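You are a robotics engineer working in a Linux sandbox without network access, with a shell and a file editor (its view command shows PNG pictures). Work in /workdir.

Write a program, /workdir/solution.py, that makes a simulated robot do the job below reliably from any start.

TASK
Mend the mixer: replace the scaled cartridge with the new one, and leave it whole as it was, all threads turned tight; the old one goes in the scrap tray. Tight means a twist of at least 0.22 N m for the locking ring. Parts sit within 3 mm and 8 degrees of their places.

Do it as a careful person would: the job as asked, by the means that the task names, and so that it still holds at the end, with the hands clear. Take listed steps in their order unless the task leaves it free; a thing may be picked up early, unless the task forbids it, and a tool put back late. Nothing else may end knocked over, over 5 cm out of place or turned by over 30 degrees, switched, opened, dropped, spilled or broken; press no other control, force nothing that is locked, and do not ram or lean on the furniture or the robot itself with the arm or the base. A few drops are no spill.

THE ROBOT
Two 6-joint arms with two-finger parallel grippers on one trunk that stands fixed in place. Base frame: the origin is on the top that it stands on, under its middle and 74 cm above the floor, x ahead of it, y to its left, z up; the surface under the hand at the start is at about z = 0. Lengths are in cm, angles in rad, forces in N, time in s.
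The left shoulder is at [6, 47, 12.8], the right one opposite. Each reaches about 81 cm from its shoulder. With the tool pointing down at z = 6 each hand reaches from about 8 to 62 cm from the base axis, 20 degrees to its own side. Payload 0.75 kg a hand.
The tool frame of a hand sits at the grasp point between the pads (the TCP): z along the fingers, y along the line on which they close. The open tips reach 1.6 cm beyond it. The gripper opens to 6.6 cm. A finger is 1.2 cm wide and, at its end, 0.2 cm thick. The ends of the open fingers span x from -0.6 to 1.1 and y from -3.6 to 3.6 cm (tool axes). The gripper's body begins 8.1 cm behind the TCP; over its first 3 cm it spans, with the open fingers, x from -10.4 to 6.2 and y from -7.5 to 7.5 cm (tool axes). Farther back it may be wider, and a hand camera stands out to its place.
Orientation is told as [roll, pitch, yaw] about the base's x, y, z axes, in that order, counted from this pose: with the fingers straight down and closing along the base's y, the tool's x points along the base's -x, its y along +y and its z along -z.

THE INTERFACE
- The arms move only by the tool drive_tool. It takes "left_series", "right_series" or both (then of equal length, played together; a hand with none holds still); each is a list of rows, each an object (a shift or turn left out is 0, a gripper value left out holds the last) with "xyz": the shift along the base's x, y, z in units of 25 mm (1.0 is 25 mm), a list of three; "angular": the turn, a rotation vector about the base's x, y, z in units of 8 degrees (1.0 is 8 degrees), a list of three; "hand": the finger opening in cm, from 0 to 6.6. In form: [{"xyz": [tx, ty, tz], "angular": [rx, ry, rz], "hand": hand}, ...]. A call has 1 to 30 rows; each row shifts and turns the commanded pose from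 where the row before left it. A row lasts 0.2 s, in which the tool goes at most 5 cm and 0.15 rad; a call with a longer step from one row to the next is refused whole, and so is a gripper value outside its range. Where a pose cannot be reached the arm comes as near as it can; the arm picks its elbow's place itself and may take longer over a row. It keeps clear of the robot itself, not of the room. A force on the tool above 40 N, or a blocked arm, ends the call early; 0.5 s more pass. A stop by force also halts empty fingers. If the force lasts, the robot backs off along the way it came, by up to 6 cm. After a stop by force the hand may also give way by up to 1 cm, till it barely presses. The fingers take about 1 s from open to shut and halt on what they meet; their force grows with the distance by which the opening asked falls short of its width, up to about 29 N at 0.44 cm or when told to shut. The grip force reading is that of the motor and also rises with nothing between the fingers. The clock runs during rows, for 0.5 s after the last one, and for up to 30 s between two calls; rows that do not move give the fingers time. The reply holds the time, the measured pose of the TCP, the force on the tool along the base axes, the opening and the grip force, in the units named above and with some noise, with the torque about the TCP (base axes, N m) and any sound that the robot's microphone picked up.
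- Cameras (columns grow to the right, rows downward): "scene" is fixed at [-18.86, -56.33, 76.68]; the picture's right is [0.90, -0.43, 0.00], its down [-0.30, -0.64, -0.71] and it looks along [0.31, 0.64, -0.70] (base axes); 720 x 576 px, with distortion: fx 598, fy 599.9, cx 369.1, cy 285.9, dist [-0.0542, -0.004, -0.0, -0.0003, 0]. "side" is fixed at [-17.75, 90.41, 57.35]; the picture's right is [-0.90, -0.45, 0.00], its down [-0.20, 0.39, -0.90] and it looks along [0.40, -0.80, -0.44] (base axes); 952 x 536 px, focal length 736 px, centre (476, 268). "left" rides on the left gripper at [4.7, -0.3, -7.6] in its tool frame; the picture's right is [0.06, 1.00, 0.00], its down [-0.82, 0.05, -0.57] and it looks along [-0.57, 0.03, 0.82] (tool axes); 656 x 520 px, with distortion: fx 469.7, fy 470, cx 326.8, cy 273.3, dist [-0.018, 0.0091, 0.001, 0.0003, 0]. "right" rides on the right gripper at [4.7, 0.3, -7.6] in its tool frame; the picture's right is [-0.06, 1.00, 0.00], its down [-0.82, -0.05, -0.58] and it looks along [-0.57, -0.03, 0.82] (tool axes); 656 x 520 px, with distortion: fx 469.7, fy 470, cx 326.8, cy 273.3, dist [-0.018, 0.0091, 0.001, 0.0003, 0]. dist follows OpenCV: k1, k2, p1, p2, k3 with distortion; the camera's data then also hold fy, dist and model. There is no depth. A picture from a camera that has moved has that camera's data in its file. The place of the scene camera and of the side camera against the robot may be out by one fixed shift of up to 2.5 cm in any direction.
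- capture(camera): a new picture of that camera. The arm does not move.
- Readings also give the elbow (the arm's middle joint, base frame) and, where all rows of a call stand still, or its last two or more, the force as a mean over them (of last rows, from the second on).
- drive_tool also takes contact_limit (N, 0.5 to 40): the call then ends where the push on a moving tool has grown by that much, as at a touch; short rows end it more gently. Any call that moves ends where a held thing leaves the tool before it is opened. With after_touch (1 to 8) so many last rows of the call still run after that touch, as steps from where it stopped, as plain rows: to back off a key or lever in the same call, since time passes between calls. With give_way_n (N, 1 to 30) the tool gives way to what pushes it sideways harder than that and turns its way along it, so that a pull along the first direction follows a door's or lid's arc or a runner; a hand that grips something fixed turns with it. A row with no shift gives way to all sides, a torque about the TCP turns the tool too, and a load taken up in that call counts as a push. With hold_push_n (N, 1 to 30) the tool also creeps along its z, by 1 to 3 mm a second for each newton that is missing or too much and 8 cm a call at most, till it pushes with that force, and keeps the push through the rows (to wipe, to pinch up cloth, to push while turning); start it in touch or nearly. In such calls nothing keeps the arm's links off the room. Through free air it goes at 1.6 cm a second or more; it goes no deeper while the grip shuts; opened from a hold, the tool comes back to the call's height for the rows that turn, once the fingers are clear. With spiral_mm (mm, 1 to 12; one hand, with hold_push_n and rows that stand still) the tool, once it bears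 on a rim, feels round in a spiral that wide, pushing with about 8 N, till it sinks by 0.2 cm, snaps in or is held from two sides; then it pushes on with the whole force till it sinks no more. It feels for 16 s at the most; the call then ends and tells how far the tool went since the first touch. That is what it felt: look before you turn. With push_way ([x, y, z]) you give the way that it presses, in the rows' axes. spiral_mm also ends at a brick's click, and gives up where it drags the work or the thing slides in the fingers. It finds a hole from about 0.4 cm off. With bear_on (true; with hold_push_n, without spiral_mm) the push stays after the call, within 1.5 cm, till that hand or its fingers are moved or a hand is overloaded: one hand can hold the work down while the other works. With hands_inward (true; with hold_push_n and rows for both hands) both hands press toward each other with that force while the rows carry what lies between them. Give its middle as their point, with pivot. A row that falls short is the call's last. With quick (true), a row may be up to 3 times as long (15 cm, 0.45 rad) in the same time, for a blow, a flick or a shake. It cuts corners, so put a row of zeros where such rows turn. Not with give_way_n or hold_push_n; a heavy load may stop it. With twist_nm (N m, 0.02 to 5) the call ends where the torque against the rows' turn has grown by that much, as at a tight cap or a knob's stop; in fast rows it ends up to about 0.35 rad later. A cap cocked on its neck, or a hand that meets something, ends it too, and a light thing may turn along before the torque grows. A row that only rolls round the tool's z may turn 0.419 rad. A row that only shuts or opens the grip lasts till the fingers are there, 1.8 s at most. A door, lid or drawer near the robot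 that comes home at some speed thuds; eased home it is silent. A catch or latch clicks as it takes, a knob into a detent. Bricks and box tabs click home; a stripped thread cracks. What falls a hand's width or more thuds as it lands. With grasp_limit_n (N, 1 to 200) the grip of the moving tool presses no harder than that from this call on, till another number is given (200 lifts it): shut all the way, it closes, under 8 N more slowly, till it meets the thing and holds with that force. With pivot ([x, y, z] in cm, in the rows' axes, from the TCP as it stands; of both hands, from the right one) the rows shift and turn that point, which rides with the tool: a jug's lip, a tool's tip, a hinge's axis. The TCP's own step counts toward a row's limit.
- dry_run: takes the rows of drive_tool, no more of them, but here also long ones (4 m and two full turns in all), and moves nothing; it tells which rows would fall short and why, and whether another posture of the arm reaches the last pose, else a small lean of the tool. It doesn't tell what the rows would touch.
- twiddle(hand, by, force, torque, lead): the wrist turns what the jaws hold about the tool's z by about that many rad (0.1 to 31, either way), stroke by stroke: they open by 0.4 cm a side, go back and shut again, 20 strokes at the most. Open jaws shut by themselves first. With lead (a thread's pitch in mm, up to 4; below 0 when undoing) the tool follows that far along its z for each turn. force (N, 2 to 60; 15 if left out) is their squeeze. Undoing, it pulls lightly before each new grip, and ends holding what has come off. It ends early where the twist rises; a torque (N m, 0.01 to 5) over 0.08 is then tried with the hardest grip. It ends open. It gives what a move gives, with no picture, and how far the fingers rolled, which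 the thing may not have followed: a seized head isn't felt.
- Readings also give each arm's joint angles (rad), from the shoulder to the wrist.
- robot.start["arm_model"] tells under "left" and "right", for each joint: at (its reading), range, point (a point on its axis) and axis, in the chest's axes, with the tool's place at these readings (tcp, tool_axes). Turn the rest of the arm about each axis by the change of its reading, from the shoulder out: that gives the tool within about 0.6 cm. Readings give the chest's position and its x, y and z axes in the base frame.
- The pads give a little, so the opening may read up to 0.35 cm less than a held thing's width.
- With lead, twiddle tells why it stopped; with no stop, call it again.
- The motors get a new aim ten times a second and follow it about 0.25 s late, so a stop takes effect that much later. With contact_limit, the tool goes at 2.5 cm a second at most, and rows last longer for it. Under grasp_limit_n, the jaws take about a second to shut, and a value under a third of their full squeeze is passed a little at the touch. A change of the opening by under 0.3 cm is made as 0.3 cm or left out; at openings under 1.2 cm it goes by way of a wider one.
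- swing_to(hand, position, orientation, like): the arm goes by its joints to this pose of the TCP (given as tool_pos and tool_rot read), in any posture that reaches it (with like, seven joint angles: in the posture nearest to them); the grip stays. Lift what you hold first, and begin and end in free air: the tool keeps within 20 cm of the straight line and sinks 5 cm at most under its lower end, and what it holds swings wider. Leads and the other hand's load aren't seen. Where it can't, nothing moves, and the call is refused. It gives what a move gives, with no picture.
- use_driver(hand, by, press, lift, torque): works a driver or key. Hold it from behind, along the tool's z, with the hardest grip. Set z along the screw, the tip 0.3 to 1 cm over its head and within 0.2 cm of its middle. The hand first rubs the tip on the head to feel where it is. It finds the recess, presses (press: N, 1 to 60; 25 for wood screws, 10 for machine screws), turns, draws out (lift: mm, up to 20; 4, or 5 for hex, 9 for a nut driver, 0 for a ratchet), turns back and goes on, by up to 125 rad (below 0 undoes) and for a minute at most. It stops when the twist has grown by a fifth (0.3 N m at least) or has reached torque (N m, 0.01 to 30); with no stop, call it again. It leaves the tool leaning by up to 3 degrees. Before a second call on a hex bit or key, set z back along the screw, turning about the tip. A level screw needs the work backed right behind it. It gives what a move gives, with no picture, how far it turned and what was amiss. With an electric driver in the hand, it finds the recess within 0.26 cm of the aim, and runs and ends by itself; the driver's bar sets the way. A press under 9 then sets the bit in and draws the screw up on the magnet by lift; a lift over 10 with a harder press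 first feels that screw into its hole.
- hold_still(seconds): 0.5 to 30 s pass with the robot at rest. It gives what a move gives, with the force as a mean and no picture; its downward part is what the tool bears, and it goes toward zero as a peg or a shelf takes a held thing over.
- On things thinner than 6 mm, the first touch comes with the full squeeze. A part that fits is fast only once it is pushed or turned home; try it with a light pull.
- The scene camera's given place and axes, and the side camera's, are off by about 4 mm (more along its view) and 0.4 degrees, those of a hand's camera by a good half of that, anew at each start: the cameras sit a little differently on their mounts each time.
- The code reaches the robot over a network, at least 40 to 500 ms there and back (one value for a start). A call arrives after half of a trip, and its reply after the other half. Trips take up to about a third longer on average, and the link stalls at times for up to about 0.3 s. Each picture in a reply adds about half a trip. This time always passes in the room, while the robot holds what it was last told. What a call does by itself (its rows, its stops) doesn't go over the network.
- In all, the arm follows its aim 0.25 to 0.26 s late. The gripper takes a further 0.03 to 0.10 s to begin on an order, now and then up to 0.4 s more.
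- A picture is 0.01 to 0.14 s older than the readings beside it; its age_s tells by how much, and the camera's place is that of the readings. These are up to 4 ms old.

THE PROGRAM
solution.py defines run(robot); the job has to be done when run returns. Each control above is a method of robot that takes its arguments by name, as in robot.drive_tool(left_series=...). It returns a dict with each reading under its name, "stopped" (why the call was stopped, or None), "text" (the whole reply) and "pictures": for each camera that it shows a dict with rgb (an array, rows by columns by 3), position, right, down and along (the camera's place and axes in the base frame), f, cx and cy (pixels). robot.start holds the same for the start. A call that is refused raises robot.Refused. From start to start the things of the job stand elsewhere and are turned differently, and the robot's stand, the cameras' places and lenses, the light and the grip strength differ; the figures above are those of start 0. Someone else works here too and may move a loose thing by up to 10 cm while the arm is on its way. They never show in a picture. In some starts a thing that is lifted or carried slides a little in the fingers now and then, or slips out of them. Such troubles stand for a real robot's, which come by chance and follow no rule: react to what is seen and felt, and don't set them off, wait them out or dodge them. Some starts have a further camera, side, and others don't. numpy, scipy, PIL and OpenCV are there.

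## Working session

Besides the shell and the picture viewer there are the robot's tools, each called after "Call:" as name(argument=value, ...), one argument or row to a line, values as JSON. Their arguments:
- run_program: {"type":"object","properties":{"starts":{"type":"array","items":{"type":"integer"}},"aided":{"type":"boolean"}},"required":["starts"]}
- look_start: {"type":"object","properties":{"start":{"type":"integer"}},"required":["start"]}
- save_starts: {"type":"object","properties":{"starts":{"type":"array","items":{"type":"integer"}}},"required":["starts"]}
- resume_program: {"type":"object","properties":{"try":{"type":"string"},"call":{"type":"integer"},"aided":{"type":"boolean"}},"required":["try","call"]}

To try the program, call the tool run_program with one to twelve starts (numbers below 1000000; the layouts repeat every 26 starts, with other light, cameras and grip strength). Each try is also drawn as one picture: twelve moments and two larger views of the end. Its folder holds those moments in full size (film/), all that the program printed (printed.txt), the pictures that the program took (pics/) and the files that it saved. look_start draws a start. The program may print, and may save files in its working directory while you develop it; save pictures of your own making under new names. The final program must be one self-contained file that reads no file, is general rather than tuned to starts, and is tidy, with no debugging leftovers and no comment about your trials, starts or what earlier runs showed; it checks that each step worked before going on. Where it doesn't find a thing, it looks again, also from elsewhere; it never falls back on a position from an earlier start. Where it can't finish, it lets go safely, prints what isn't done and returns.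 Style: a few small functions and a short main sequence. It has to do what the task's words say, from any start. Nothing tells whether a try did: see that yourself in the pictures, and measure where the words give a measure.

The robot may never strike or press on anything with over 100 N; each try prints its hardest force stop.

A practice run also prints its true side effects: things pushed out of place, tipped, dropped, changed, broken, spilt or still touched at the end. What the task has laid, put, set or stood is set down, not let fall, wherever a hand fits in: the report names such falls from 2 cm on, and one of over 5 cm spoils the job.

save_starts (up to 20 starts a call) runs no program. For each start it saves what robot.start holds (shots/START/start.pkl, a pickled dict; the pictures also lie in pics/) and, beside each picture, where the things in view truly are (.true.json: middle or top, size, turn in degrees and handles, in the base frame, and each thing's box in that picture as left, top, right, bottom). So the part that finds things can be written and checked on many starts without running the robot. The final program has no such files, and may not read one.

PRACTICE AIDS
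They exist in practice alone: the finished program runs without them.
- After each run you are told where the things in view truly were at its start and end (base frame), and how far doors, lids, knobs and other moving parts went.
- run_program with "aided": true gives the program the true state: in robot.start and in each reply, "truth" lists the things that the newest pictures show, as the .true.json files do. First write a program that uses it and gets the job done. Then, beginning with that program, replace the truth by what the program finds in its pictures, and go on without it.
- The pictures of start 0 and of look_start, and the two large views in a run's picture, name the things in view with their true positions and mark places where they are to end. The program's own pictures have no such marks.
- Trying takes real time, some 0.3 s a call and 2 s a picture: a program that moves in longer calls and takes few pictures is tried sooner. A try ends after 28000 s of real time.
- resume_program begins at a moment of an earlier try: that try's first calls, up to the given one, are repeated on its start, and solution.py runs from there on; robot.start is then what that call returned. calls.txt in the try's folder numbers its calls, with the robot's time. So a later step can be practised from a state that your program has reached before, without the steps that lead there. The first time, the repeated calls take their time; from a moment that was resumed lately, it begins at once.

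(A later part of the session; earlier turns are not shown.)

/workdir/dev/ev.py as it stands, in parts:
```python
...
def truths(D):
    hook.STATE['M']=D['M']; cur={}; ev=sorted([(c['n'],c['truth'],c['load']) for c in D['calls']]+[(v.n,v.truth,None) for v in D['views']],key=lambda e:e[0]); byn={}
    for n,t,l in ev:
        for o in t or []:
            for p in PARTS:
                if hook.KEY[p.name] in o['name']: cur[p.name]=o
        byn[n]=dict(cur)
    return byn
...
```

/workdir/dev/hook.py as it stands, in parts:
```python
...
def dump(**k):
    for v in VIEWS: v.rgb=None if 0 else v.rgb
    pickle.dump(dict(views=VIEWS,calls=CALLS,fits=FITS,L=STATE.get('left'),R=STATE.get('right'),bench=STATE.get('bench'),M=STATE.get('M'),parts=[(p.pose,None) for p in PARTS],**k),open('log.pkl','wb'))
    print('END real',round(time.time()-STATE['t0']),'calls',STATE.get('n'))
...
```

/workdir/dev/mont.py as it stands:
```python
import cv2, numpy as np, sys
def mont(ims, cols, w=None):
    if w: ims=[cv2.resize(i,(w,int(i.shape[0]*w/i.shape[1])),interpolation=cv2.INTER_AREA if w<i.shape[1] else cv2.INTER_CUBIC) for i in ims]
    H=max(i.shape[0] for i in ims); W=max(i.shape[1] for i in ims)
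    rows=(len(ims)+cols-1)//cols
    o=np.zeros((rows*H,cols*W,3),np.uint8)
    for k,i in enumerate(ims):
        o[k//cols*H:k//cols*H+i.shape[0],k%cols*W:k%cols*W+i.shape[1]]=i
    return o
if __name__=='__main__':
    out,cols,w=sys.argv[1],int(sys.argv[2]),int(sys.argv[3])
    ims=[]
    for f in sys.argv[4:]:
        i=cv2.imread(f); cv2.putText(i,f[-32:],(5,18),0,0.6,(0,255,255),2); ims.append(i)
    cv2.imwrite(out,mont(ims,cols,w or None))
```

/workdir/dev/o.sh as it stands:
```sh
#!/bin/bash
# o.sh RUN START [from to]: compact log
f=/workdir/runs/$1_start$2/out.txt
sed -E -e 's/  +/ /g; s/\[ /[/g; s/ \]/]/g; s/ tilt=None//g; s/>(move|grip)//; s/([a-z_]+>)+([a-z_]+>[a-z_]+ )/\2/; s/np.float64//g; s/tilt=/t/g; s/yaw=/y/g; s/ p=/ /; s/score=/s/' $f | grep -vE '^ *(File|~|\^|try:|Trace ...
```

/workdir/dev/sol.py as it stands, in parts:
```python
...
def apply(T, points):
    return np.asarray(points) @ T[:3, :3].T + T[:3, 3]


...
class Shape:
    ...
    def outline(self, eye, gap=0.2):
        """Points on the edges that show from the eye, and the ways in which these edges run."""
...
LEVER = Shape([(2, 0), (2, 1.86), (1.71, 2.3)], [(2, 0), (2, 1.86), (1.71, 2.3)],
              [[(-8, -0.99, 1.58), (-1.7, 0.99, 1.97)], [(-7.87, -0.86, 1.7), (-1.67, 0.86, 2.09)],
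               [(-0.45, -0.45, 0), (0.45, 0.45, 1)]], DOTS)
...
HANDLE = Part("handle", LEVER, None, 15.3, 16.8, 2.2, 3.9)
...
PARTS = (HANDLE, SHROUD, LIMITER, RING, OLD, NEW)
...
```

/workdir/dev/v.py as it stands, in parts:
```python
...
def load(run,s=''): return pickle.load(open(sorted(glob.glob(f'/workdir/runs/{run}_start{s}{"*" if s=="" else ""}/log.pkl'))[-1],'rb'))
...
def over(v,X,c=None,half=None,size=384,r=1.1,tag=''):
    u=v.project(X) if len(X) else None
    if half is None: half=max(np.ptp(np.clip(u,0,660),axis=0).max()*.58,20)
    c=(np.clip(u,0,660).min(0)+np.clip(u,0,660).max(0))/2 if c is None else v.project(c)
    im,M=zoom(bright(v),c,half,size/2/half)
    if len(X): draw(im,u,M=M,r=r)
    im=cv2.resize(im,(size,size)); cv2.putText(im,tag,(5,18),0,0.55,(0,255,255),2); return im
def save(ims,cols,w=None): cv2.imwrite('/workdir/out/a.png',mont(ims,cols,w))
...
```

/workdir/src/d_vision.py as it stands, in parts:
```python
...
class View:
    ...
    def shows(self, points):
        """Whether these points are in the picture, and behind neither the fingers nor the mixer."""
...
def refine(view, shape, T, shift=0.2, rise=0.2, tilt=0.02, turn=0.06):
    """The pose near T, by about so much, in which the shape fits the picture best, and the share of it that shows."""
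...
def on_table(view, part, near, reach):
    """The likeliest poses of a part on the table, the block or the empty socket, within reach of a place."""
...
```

```bash
cd /workdir && for f in runs/0{14,15,16,17,18,19,20,23,24,25,26,27}_start*/out.txt; do grep -B1 "left the tool" $f | grep -v "practice drop" | grep -B1 "left the tool" | sed "s|^|$(basename $(dirname $f)) |" | sed -E 's/tilt=\[[^]]*\]//; s/F=\[[^]]*\]//; s/  +/ /g' | cut -c1-420; done 2>/dev/null; echo; for f in runs/027_start*/out.txt; do grep "practice drop" $f | sed -E 's/.* p=(\[[^]]*\]).*T: (.*)/\1 \2/'; grep DROP $f; done
```

```text
014_start5 #95 l 172 take_off>lift_off>push>move p=[-0.06 0.33 21.16] yaw=-0 Tz=0.01 w=4.42 foot=[-0.09 0.54 18.53] T: shroud [-0.1 0.4 18.6] yaw=0 tilt=2
014_start5 #96 l 177 set_down>travel p=[ 3.43 17.4 9.46] yaw=60 Tz=-0.01 w=0.0 foot=[ 3.37 17.38 6.81] {'stopped': 'stopped in row 19 (left hand): the held thing left the tool; the commanded pose is now the measured one', 'heard': 'thud'} T: shroud [8.6 8. 0.1] yaw=-50 tilt=89
014_start7 #161 l 237 take_off>unscrew>regrip>close_on>grip p=[-0.02 0.05 13.59] yaw=86 Tz=0.04 w=3.86 
014_start7 #162 l 241 take_off>unscrew>roll p=[-2.9 0.48 13.85] yaw=-16 Tz=-0.11 w=0.0 foot=[-3.01 0.61 11.48] {'stopped': 'stopped in row 15 (left hand): the held thing left the tool; the commanded pose is now the measured one'} T: ring [ 0. 0. 11.2] yaw=-12 tilt=0
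015_start2 #121 l 152 take_off>lift_off>move p=[-0. 0.17 19.73] yaw=0 Tz=-0.04 w=2.55 foot=[-0.05 0.03 17.84] T: limiter [ 0. 0.1 17.65] yaw=0 tilt=0
015_start2 #122 l 154 set_down>travel p=[-11.35 11.57 24.85] yaw=8 Tz=-0.03 w=0.0 foot=[-11.37 11.38 22.96] {'stopped': 'stopped in row 9 (left hand): the held thing left the tool; the commanded pose is now the measured one', 'heard': 'thud'} T: limiter [-9.6 10.3 0.05] yaw=2 tilt=0
015_start7 #534 l 846 pick_up>close_on>grip p=[-6.04 24.07 1.78] yaw=-0 Tz=0.07 w=3.9 
015_start7 #535 l 848 pick_up>move p=[-6.21 24.36 5.29] yaw=-1 Tz=0.01 w=0.0 foot=[-6.16 24.3 3.52] {'stopped': 'stopped in row 2 (left hand): the held thing left the tool; the commanded pose is now the measured one'} T: handle [-5.81 24.31 0.05] yaw=4 tilt=0
024_start15 #66 l 129 remove>take>lift>move p=[-0.05 0.24 20.24] yaw=0 Tz=0.01 w=4.03 foot=[-0.04 0.36 17.93] T: handle [ 0.16 0.13 14.85] yaw=-9 tilt=44
024_start15 #67 l 130 set_aside>set_down>travel p=[-0.07 0.26 20.65] yaw=0 Tz=-0.03 w=0.0 foot=[-0.06 0.38 18.34] {'stopped': 'stopped in row 1 (left hand): the held thing left the tool; the commanded pose is now the measured one'} T: handle [ 1.1 26.45 0.05] yaw=179 tilt=0
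025_start4 #69 l 132 set_aside>set_down>travel p=[11.11 11.69 8.42] yaw=-45 Tz=0.01 w=4.0 foot=[11.08 11.52 6.24] T: handle [11.58 11.04 2.55] yaw=-46 tilt=52
025_start4 #70 l 133 set_aside>set_down>descend>steer>move p=[11. 11.84 7.79] yaw=-45 Tz=-0.07 w=0.0 foot=[10.95 11.68 5.61] {'stopped': 'stopped in row 1 (left hand): the held thing left the tool; the commanded pose is now the measured one'} T: handle [13.39 8.75 0.05] yaw=-43 tilt=0
026_start19 Once more, as the new cartridge has slid down in the fingers.
026_start19 #378 l 571 set_aside>set_down>travel p=[ 2.88 5.71 20.28] yaw=-0 Tz=-0.04 w=0.0 foot=[ 2.67 5.95 13.09] {'stopped': 'stopped in row 5 (left hand): the held thing left the tool; the commanded pose is now the measured one'} T: new [-0.05 -0. 10.2 ] yaw=-1 tilt=0

[11.18 10.75 14.79] handle [14.3  -2.9   0.05] yaw=2 tilt=180
DROP ('handle', 'set_down+travel', 1) row 9 of 15
[ 0.18 -0.08 21.34] handle [ 8.81 31.29  0.05] yaw=86 tilt=180
[-0.11 -0.   21.57] handle [-3.46 17.39  0.05] yaw=95 tilt=180
DROP ('handle', 'put_on+travel', 1) row 13 of 16
DROP ('handle', 'put_on+travel', 1) row 13 of 16
[-0.63  2.7  21.99] handle [-3.88 23.06  0.05] yaw=55 tilt=180
DROP ('handle', 'set_down+travel', 1) row 0 of 15
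[ 0.13 -0.09 20.61] handle [12.13 35.32  0.05] yaw=12 tilt=0
[ 0.88  2.68 21.75] handle [1.58 4.94 2.05] yaw=-46 tilt=43
DROP ('handle', 'put_on+travel', 1) row 14 of 15
DROP ('handle', 'put_on+travel', 1) row 18 of 27
[13.58  7.24 14.29] handle [12.93  4.19  0.05] yaw=-76 tilt=0
[-0.01 -0.18 21.29] handle [-13.68  20.67   0.05] yaw=-20 tilt=0
DROP ('handle', 'set_down+travel', 1) row 10 of 16
DROP ('handle', 'put_on+travel', 1) row 14 of 16
[ 0.02 -0.04 21.03] handle [-28.48  39.96 -73.95] yaw=55 tilt=180
DROP ('handle', 'put_on+travel', 1) row 15 of 16
[ 0.16  1.26 21.7 ] handle [ 0.63 17.88  0.45] yaw=74 tilt=90
DROP ('handle', 'put_on+travel', 1) row 11 of 16
[-0.3   1.74 22.06] handle [-3.33 10.05  1.35] yaw=108 tilt=17
DROP ('handle', 'put_on+travel', 1) row 11 of 16
```

```bash
cd /workdir/dev && cat > t4.py <<'E'
from ev import *
ims=[]; keep={}
for s,n0 in((15,217),(7,94),(5,98),(13,69),(2,180),(1,244)):
    D=load('027',s); tr=truths(D); k=0; keep[s]=[]
    V=[v for v in D['views'] if v.n>n0]
    c=np.array(tr[V[-1].n]['handle']['centre'])-D['M']
    V=[v for v in V if v.shows(c[None])[0] and norm(np.array(tr[v.n]['handle']['centre'])-D['M']-c)<.5]
    V.sort(key=lambda v:norm(v.eye-c)); print(s,c,tr[V[-1].n]['handle'],[(v.i,round(norm(v.eye-c))) for v in V][:12])
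    pick=[V[0]]
    for v in V:
        if all(norm(v.eye-u.eye)>6 for u in pick): pick.append(v)
    for v in pick[:3]: ims.append(over(v,[],c=c,half=150,size=256,tag=f'{s}/{v.i} {norm(v.eye-c):.0f}'))
    ims+= [np.zeros_like(ims[0])]*(3-len(pick[:3]))
    keep[s]=(pick[:5],c,D['bench'],[T for T,_ in D['parts']])
pickle.dump(keep,open('/workdir/out/odd.pkl','wb'))
save(ims,6)
E
python3 t4.py
```

```text
15 [-0.5  7.1  3.2] {'name': 'mixer handle', 'centre': [15.5, 19.1, 3.2], 'size': [4.0, 10.0, 2.3], 'yaw': -136.0, 'tilt': 43, 'foot_top_z': [-1.3, 7.6]} [(57, 25), (126, 25), (107, 26), (127, 26), (108, 26), (80, 27), (58, 27), (102, 27), (59, 31), (103, 31), (81, 31), (113, 34)]
7 [-2.4  7.2  2.5] {'name': 'mixer handle', 'centre': [13.6, 9.2, 2.5], 'size': [4.0, 10.0, 2.3], 'yaw': 18.0, 'tilt': 17, 'foot_top_z': [-0.2, 5.2]} [(64, 15), (41, 15), (37, 23), (39, 28), (84, 28), (40, 28), (42, 28), (82, 29), (65, 29), (30, 29), (47, 29), (70, 29)]
5 [-0.2 15.   1.6] {'name': 'mixer handle', 'centre': [15.8, 27.0, 1.6], 'size': [4.0, 10.0, 2.3], 'yaw': -16.0, 'tilt': 90, 'foot_top_z': [-1.0, 4.2]} [(69, 21), (146, 21), (68, 22), (145, 22), (128, 29), (101, 29), (152, 29), (51, 29), (77, 30), (103, 30), (122, 30), (75, 30)]
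13 [-5.6 20.6  1.2] {'name': 'mixer handle', 'centre': [10.4, 32.6, 1.2], 'size': [4.0, 10.0, 2.3], 'yaw': -35.0, 'tilt': 180, 'foot_top_z': [0.0, 2.3]} [(38, 34), (33, 39)]
2 [-16.5  21.7   1.2] {'name': 'mixer handle', 'centre': [-0.5, 33.7, 1.2], 'size': [4.0, 10.0, 2.3], 'yaw': -110.0, 'tilt': 0, 'foot_top_z': [0.0, 2.3]} [(61, 23), (81, 23), (62, 23), (94, 23), (86, 23), (102, 23), (67, 23), (72, 23), (80, 23), (60, 24), (57, 24), (64, 32)]
1 [-3.2 14.4  1.2] {'name': 'mixer handle', 'centre': [12.8, 26.4, 1.2], 'size': [4.0, 10.0, 2.3], 'yaw': 5.0, 'tilt': 180, 'foot_top_z': [0.0, 2.3]} [(72, 21), (65, 21), (90, 21), (64, 21), (77, 21), (71, 22), (82, 22), (66, 22), (63, 22), (84, 29), (67, 32), (76, 32)]
```

View /workdir/out/a.png

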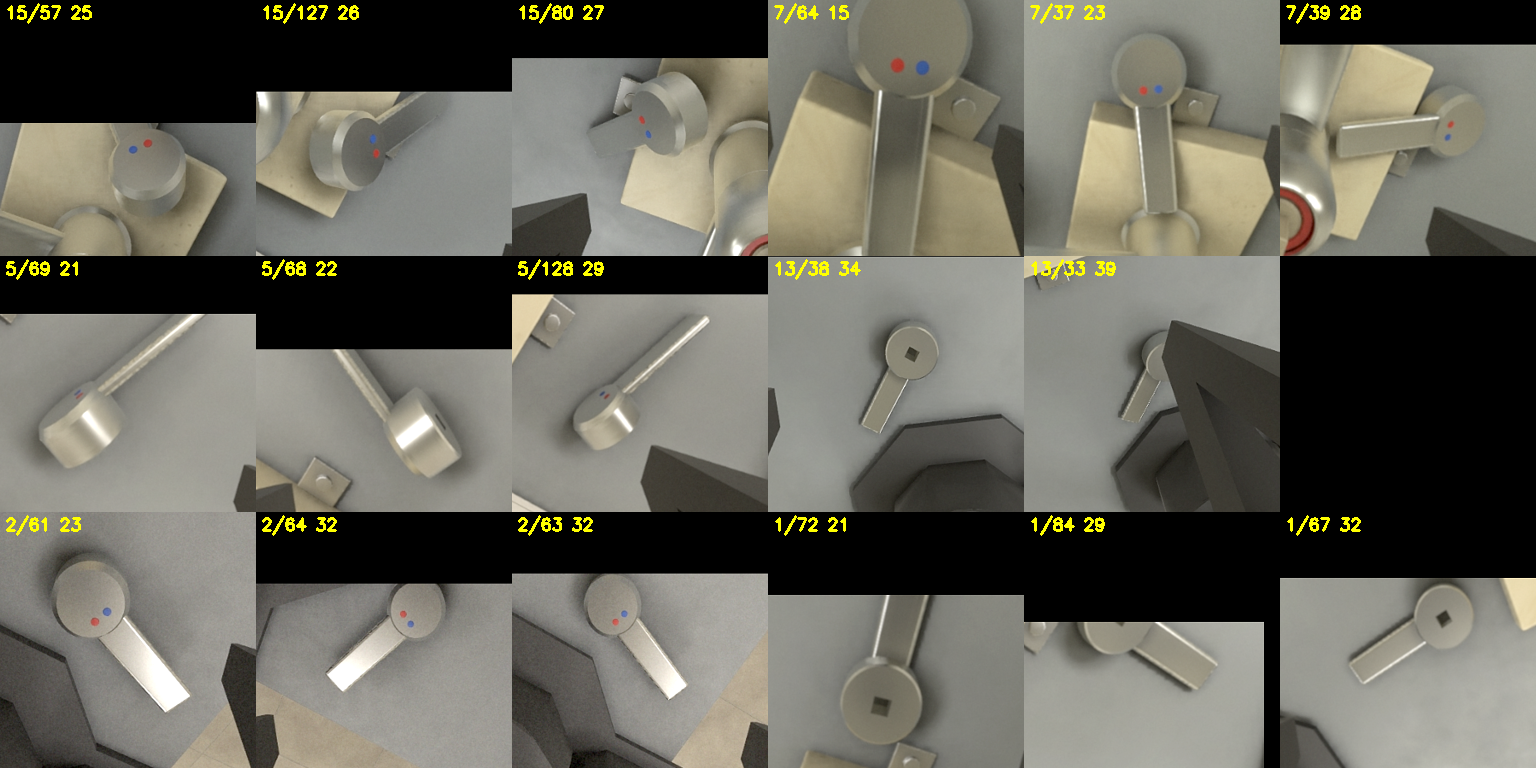

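```bash
cd /workdir && W=130 dev/o.sh 027 13 69 130 | grep "locate\|Once" | cut -c1-100 | head -30; W=130 dev/o.sh 027 13 69 130 | grep -B1 VIEW | grep "^#.* l " | cut -c1-90 | head -24;  W=200 dev/o.sh 027 1 262 283 | grep -v ">push\|>steer" | cut -c1-150 | head -24
```

```text
Once more, as the handle has slipped out of the fingers.
 locate handle v28 [0.08 -0.72 15.45] y-7.5 t[-10.6 26.7] up=0.9 s0.35
 locate handle v29 [-0.27 -0.26 16.03] y-2.9 t[14.9 15.] up=0.9 s0.28
 locate handle v30 [-0.63 2.7 0.] y-0.0 t[0. 0.] up=1.0 s0.00
 locate handle v31 [0.08 0.57 14.92] y0.5 t[-3.8 -2.8] up=1.0 s0.51
 locate handle v32 [-0.64 0.49 15.27] y9.0 t[4.8 -5.7] up=1.0 s0.50
 locate handle v33 [-6.02 26.06 2.24] y39.4 t[-0. -0.] up=-1.0 s0.61
 locate handle v34 [-0.45 -0.1 15.27] y17.7 t[3.5 14.] up=1.0 s0.32
 locate handle v35 [-0.13 0.01 15.09] y-9.5 t[-0.7 -0.9] up=1.0 s0.40
 locate handle v36 [0.03 -0.35 15.97] y14.1 t[-7.4 19.] up=0.9 s0.26
 locate handle v37 [-0.47 0.61 16.96] y-7.7 t[-10.7 -9.7] up=1.0 s0.41
 locate handle v38 [-6.48 26.19 2.29] y-172.9 t[0. 0.] up=-1.0 s0.51
 locate handle v39 [-24.21 -12.84 0.] y155.4 t[-0. -0.1] up=1.0 s0.44
 locate handle v40 [-18.69 -13.01 0.01] y12.9 t[-0. -0.] up=1.0 s0.49
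 locate handle v41 [-0.63 2.7 0.] y-0.0 t[0. 0.] up=1.0 s0.00
 locate handle v42 [11.87 7.42 -0.05] y158.3 t[-0.1 -0.] up=1.0 s0.54
 locate handle v43 [9.76 10.56 -0.02] y175.5 t[-0. 0.] up=1.0 s0.57
 locate handle v44 [9.72 10.8 0.03] y-108.5 t[-0. 0.] up=1.0 s0.49
 locate handle v45 [0.59 -8.08 -0.06] y-169.3 t[-0. 0.] up=1.0 s0.58
 locate handle v46 [-0.63 2.7 0.] y-0.0 t[0. 0.] up=1.0 s0.00
 locate handle v47 [34.53 -32.72 0.03] y-14.4 t[-0.1 -0.] up=1.0 s0.58
 locate handle v48 [9.85 7.7 -0.07] y159.9 t[0. 0.] up=1.0 s0.64
 locate handle v49 [2.65 -8.04 -0.01] y-0.1 t[-0. 0.] up=1.0 s0.35
 locate handle v50 [3.3 -6.06 2.74] y2.6 t[0. 0.] up=1.0 s0.44
 locate handle v51 [36.8 -34.03 -0.05] y-18.8 t[-0. 0.] up=1.0 s0.52
 locate handle v52 [35.51 -33.24 0.03] y-16.2 t[-0.2 -0.2] up=1.0 s0.58
 locate handle v53 [10.13 10.66 -0.] y171.4 t[-0.1 0.] up=1.0 s0.56
 locate handle v54 [10.02 10.78 -0.01] y-171.4 t[-0. 0.1] up=1.0 s0.54
#70 l 136 look_from>travel [-1.27 4.54 20.46] t[-0.5 1.2] y-71 F=[1.8 -8. 2.1] Tz=0.12 w=6
#72 l 145 look_from>travel [0.86 3.45 21.06] t[0.1 0.4] y-163 F=[-2.9 5.9 -3.7] Tz=0.13 w=
#74 l 152 look_from>travel [-0.62 2.94 24.82] t[-0.1 0.3] y152 F=[-1.8 4.7 -3.5] Tz=0.1 w=
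#76 l 156 look_from>travel [-0.83 2.76 25.03] t[-0.5 -0.2] y-118 F=[-0.7 3.6 -3.3] Tz=-0.0
#78 l 160 look_from>travel [-0.77 2.59 25.07] t[0.2 -0.5] y-25 F=[1.5 -1.6 1.] Tz=-0.08 w=
#80 l 164 look_from>travel [-0.83 2.7 25.09] t[0.3 0.2] y66 F=[-0.6 3. -1.1] Tz=-0.09 w=6.
#82 l 199 look_from>travel [-0.83 1.9 21.42] t[-0.4 -0.8] y-71 F=[-1.1 -1.1 3.6] Tz=0.07 w
#84 l 210 look_from>travel [-1.75 -0.41 20.55] t[-0. 0.9] y20 F=[-0.9 7.9 -2.2] Tz=-0.1 w=
#86 l 220 look_from>travel [-0.7 1.87 20.84] t[-0.3 0.2] y-71 F=[1.5 -7.5 2.4] Tz=0.07 w=6
#88 l 230 look_from>travel [-1.93 0.23 21.08] t[0.3 0.1] y20 F=[-0.9 7. -3.3] Tz=-0.09 w=6
#90 l 239 look_from>travel [-8.21 13.93 25.3] t[0.2 -0.4] y79 F=[2.7 -4.7 2.9] Tz=-0.12 w=
#93 l 257 look_from>travel [-10.37 -14.48 23.37] t[-0.1 0.5] y134 F=[0.6 -4.4 4.2] Tz=0.11
#95 l 261 look_from>travel [-10.86 -14.55 22.56] t[-0.6 0.9] y-135 F=[0.8 1.7 -1.6] Tz=-0.
#97 l 265 look_from>travel [-10.9 -14.5 22.94] t[0. -0.1] y-43 F=[1.4 5.3 -4.7] Tz=-0.08 w
#99 l 269 look_from>travel [-10.77 -14.5 23.98] t[0.6 -0.5] y49 F=[0.6 8.1 -3.4] Tz=-0.07 
#101 l 302 look_from>travel [5.72 7.73 20.98] t[-0.4 -0.2] y-3 F=[4. -7.7 1.5] Tz=0.09 w=6
#103 l 309 look_from>travel [10.13 6.25 20.93] t[0.3 0.] y41 F=[-4.9 5.6 -3.1] Tz=-0.05 w=
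#106 l 325 look_from>travel [9.92 -14.53 15.24] t[-0.3 0.2] y157 F=[1.1 -1.3 2.7] Tz=0.09 
#108 l 329 look_from>travel [9.15 -14.28 13.78] t[-1.1 1.] y-113 F=[2.4 -4.9 -0.7] Tz=-0.1
#110 l 333 look_from>travel [8.97 -14.52 15.07] t[0.2 -0.1] y-21 F=[-1.1 6.7 -3.6] Tz=-0.1
#112 l 337 look_from>travel [9.12 -14.76 15.97] t[0.6 -0.4] y70 F=[-2. 5.5 -0.6] Tz=-0.11 
#114 l 373 look_from>travel [0.19 -6.11 20.59] t[-0.5 0.1] y-73 F=[3.3 -10.5 2.3] Tz=0.09 
#116 l 381 look_from>travel [-1.6 -8.28 21.39] t[0.4 -0.3] y17 F=[-1.3 9.2 -3.7] Tz=-0.12 
#124 l 420 look_from>travel [3.69 8.62 21.22] t[0.6 -0.3] y-7 F=[0.6 -0.7 2.2] Tz=-0.06 w=
#262 l 617 look_from>travel [-3.5 13.02 15.66] t[-0. -1.] y-74 F=[1.9 -0.3 3.6] Tz=-0.09 w=6.6 
#263 VIEW 63 look_at>look_from 
 locate handle v63 [-2.99 11.53 2.33] y94.3 t[0.1 -0.1] up=-1.0 s0.95
#264 l 623 look_from>travel [-3.61 13.44 14.92] t[-0.2 0.3] y-74 F=[-0.2 -4.4 2.9] Tz=0.15 w=6.6 
#265 VIEW 64 look_at>look_from 
 locate handle v64 [-2.99 11.55 2.31] y94.4 t[0.1 -0.1] up=-1.0 s0.96
 best_grasp ((0.0), (0.7853981633974483))
#266 l 631 reach_for>travel [-2.81 9.18 8.47] t[-3.5 28.] y-83 F=[-2.2 2.4 4.9] Tz=-0.15 w=5.89 {'stopped': 'stopped in row 11 (left hand): the force 
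Once more, as the left arm was held up on its way.
#267 l 634 look_from>travel [-3.66 13.33 14.53] t[0.5 -0.3] y-75 F=[0. -1.7 -2.7] Tz=-0.08 w=6.6 T: shroud [0.1 -0.1 10.8] y1 t0
#268 VIEW 65 look_at>look_from 
 locate handle v65 [-2.97 11.53 2.3] y94.4 t[0.1 -0.1] up=-1.0 s0.96
 best_grasp ((0.0), (0.7853981633974483))
#269 l 642 reach_for>travel [-2.45 8.84 9.28] t[-4. 26.6] y-82 F=[-0.7 3.7 -0.4] Tz=0.03 w=5.89 {'stopped': 'stopped in row 10 (left hand): the force 
Once more, as the left arm was held up on its way.
#270 l 645 look_from>travel [-3.66 13.33 15.17] t[-0.8 1.5] y-74 F=[0.2 -3.8 0.4] Tz=-0.14 w=6.6 
#271 VIEW 66 look_at>look_from 
 locate handle v66 [-2.99 11.52 2.32] y94.4 t[0.1 -0.1] up=-1.0 s0.95
#272 l 655 look_from>travel [-2.89 11.87 24.72] t[1.4 -0.4] y150 F=[-1.9 5. -4.4] Tz=0.09 w=6.6 
#273 VIEW 67 look_round>look_from 
#274 l 660 look_from>travel [-2.75 11.47 25.04] t[-0.8 0.4] y-121 F=[-1.7 4.3 -4.5] Tz=-0.08 w=6.6 
#275 VIEW 68 look_round>look_from T: limiter [0. -0.1 13.95] y0 t0
#276 l 664 look_from>travel [-2.8 11.23 25.22] t[-0.7 -0.8] y-28 F=[1.4 -3.5 1.3] Tz=-0.08 w=6.6 
#277 VIEW 69 look_round>look_from 
```

```bash
cd /workdir/dev && cat > t5.py <<'E'
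from v import *
import time
K=pickle.load(open('/workdir/out/odd.pkl','rb')); ims=[]
for s,hub in((15,(1.5,5.2,0)),(7,(-3.3,10,0)),(5,(.6,17.9,0))):
    views,c,B,poses=K[s]
    for p,T in zip(PARTS,poses): p.pose=T
    for v in views[:4]:
        t=time.time(); seeds=on_table(v,HANDLE,np.array(hub),3); t1=time.time()-t
        flat=[refine(v,LEVER,T,rise=0.1,tilt=0.005,turn=0.12) for T in seeds]; t2=time.time()-t
        out=[max(flat,key=score_of)]
        for args in((0.7,1,0.3,0.25),):
            wide=[refine(v,LEVER,T,*args) for T in seeds]; b=max(wide,key=score_of); out.append(b)
            out.append(refine(v,LEVER,b[0],*args))
        print(s,v.i,round(t1,1),round(t2,1),[(apply(T,LEVER.middle).round(1).tolist(),round(np.degrees(np.arccos(T[2,2]))),round(sh,2)) for T,sh in out],np.array([w[1] for w in wide]))
        T=max(out,key=score_of)[0]; ims.append(over(v,apply(T,LEVER.outline(apply(inv(T),v.eye))[0]),c=c,half=150,size=300,tag=f'{s}/{v.i}',r=.7))
save(ims,4)
E
python3 t5.py
```

```text
15 57 2.4 4.5 [([4.5, 5.6, 3.9], 0, np.float64(0.45)), ([1.4, 5.7, 5.0], 170, np.float64(0.56)), ([1.3, 5.8, 5.8], 172, np.float64(0.51))] [0.37 0.41 0.38 0.56 0.42 0.54]
15 127 2.5 4.9 [([1.5, 5.7, 3.9], 180, np.float64(0.49)), ([1.8, 5.6, 3.7], 162, np.float64(0.55)), ([1.7, 5.6, 3.9], 143, np.float64(0.57))] [0.47 0.42 0.35 0.52 0.52 0.55]
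15 80 2.9 5.0 [([1.2, 5.6, 4.0], 180, np.float64(0.49)), ([1.4, 5.6, 5.0], 173, np.float64(0.55)), ([1.4, 5.6, 5.1], 173, np.float64(0.55))] [0.51 0.51 0.55 0.54 0.53 0.53]
15 59 2.7 4.7 [([1.3, 5.7, 3.9], 180, np.float64(0.56)), ([1.4, 5.7, 4.5], 171, np.float64(0.62)), ([1.4, 5.7, 4.6], 171, np.float64(0.64))] [0.62 0.6  0.6  0.62 0.6  0.52]
7 64 1.6 3.6 [([-3.3, 10.1, 1.3], 0, np.float64(0.7)), ([-3.3, 10.0, 1.5], 7, np.float64(0.82)), ([-3.3, 10.0, 1.5], 8, np.float64(0.82))] [0.48 0.49 0.52 0.49 0.73 0.82]
7 37 2.1 4.4 [([-3.3, 10.1, 1.2], 0, np.float64(0.79)), ([-3.4, 10.0, 1.5], 14, np.float64(0.88)), ([-3.4, 9.9, 1.6], 19, np.float64(0.9))] [0.6  0.84 0.78 0.88 0.79 0.87]
7 39 2.1 4.3 [([-3.3, 10.6, 1.1], 0, np.float64(0.64)), ([-3.3, 10.2, 1.0], 16, np.float64(0.84)), ([-3.3, 10.2, 1.1], 16, np.float64(0.84))] [0.55 0.41 0.59 0.5  0.84 0.6 ]
7 84 1.9 4.1 [([-3.7, 10.3, 1.1], 180, np.float64(0.53)), ([-5.5, 12.7, -0.9], 162, np.float64(0.66)), ([-5.8, 13.1, -1.3], 161, np.float64(0.66))] [0.66 0.36 0.65 0.65 0.53 0.52]
5 69 1.9 4.1 [([2.9, 14.4, 1.1], 0, np.float64(0.55)), ([3.0, 14.4, 0.7], 1, np.float64(0.55)), ([3.0, 14.4, 0.9], 1, np.float64(0.54))] [0.38 0.51 0.55 0.54 0.48 0.54]
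5 68 1.4 3.8 [([3.0, 14.4, 1.2], 0, np.float64(0.57)), ([3.1, 14.1, -0.0], 167, np.float64(0.69)), ([3.1, 14.0, -0.2], 166, np.float64(0.68))] [0.59 0.52 0.56 0.69 0.66 0.68]
5 128 1.5 3.9 [([2.8, 14.7, 1.2], 0, np.float64(0.59)), ([2.8, 14.7, 1.3], 5, np.float64(0.58)), ([2.9, 14.9, 0.6], 26, np.float64(0.57))] [0.48 0.57 0.57 0.53 0.58 0.56]
5 51 2.0 4.4 [([2.7, 14.4, 1.1], 0, np.float64(0.59)), ([2.3, 14.9, -0.2], 137, np.float64(0.69)), ([2.3, 15.0, -0.5], 144, np.float64(0.7))] [0.69 0.54 0.59 0.55 0.56 0.43]
```

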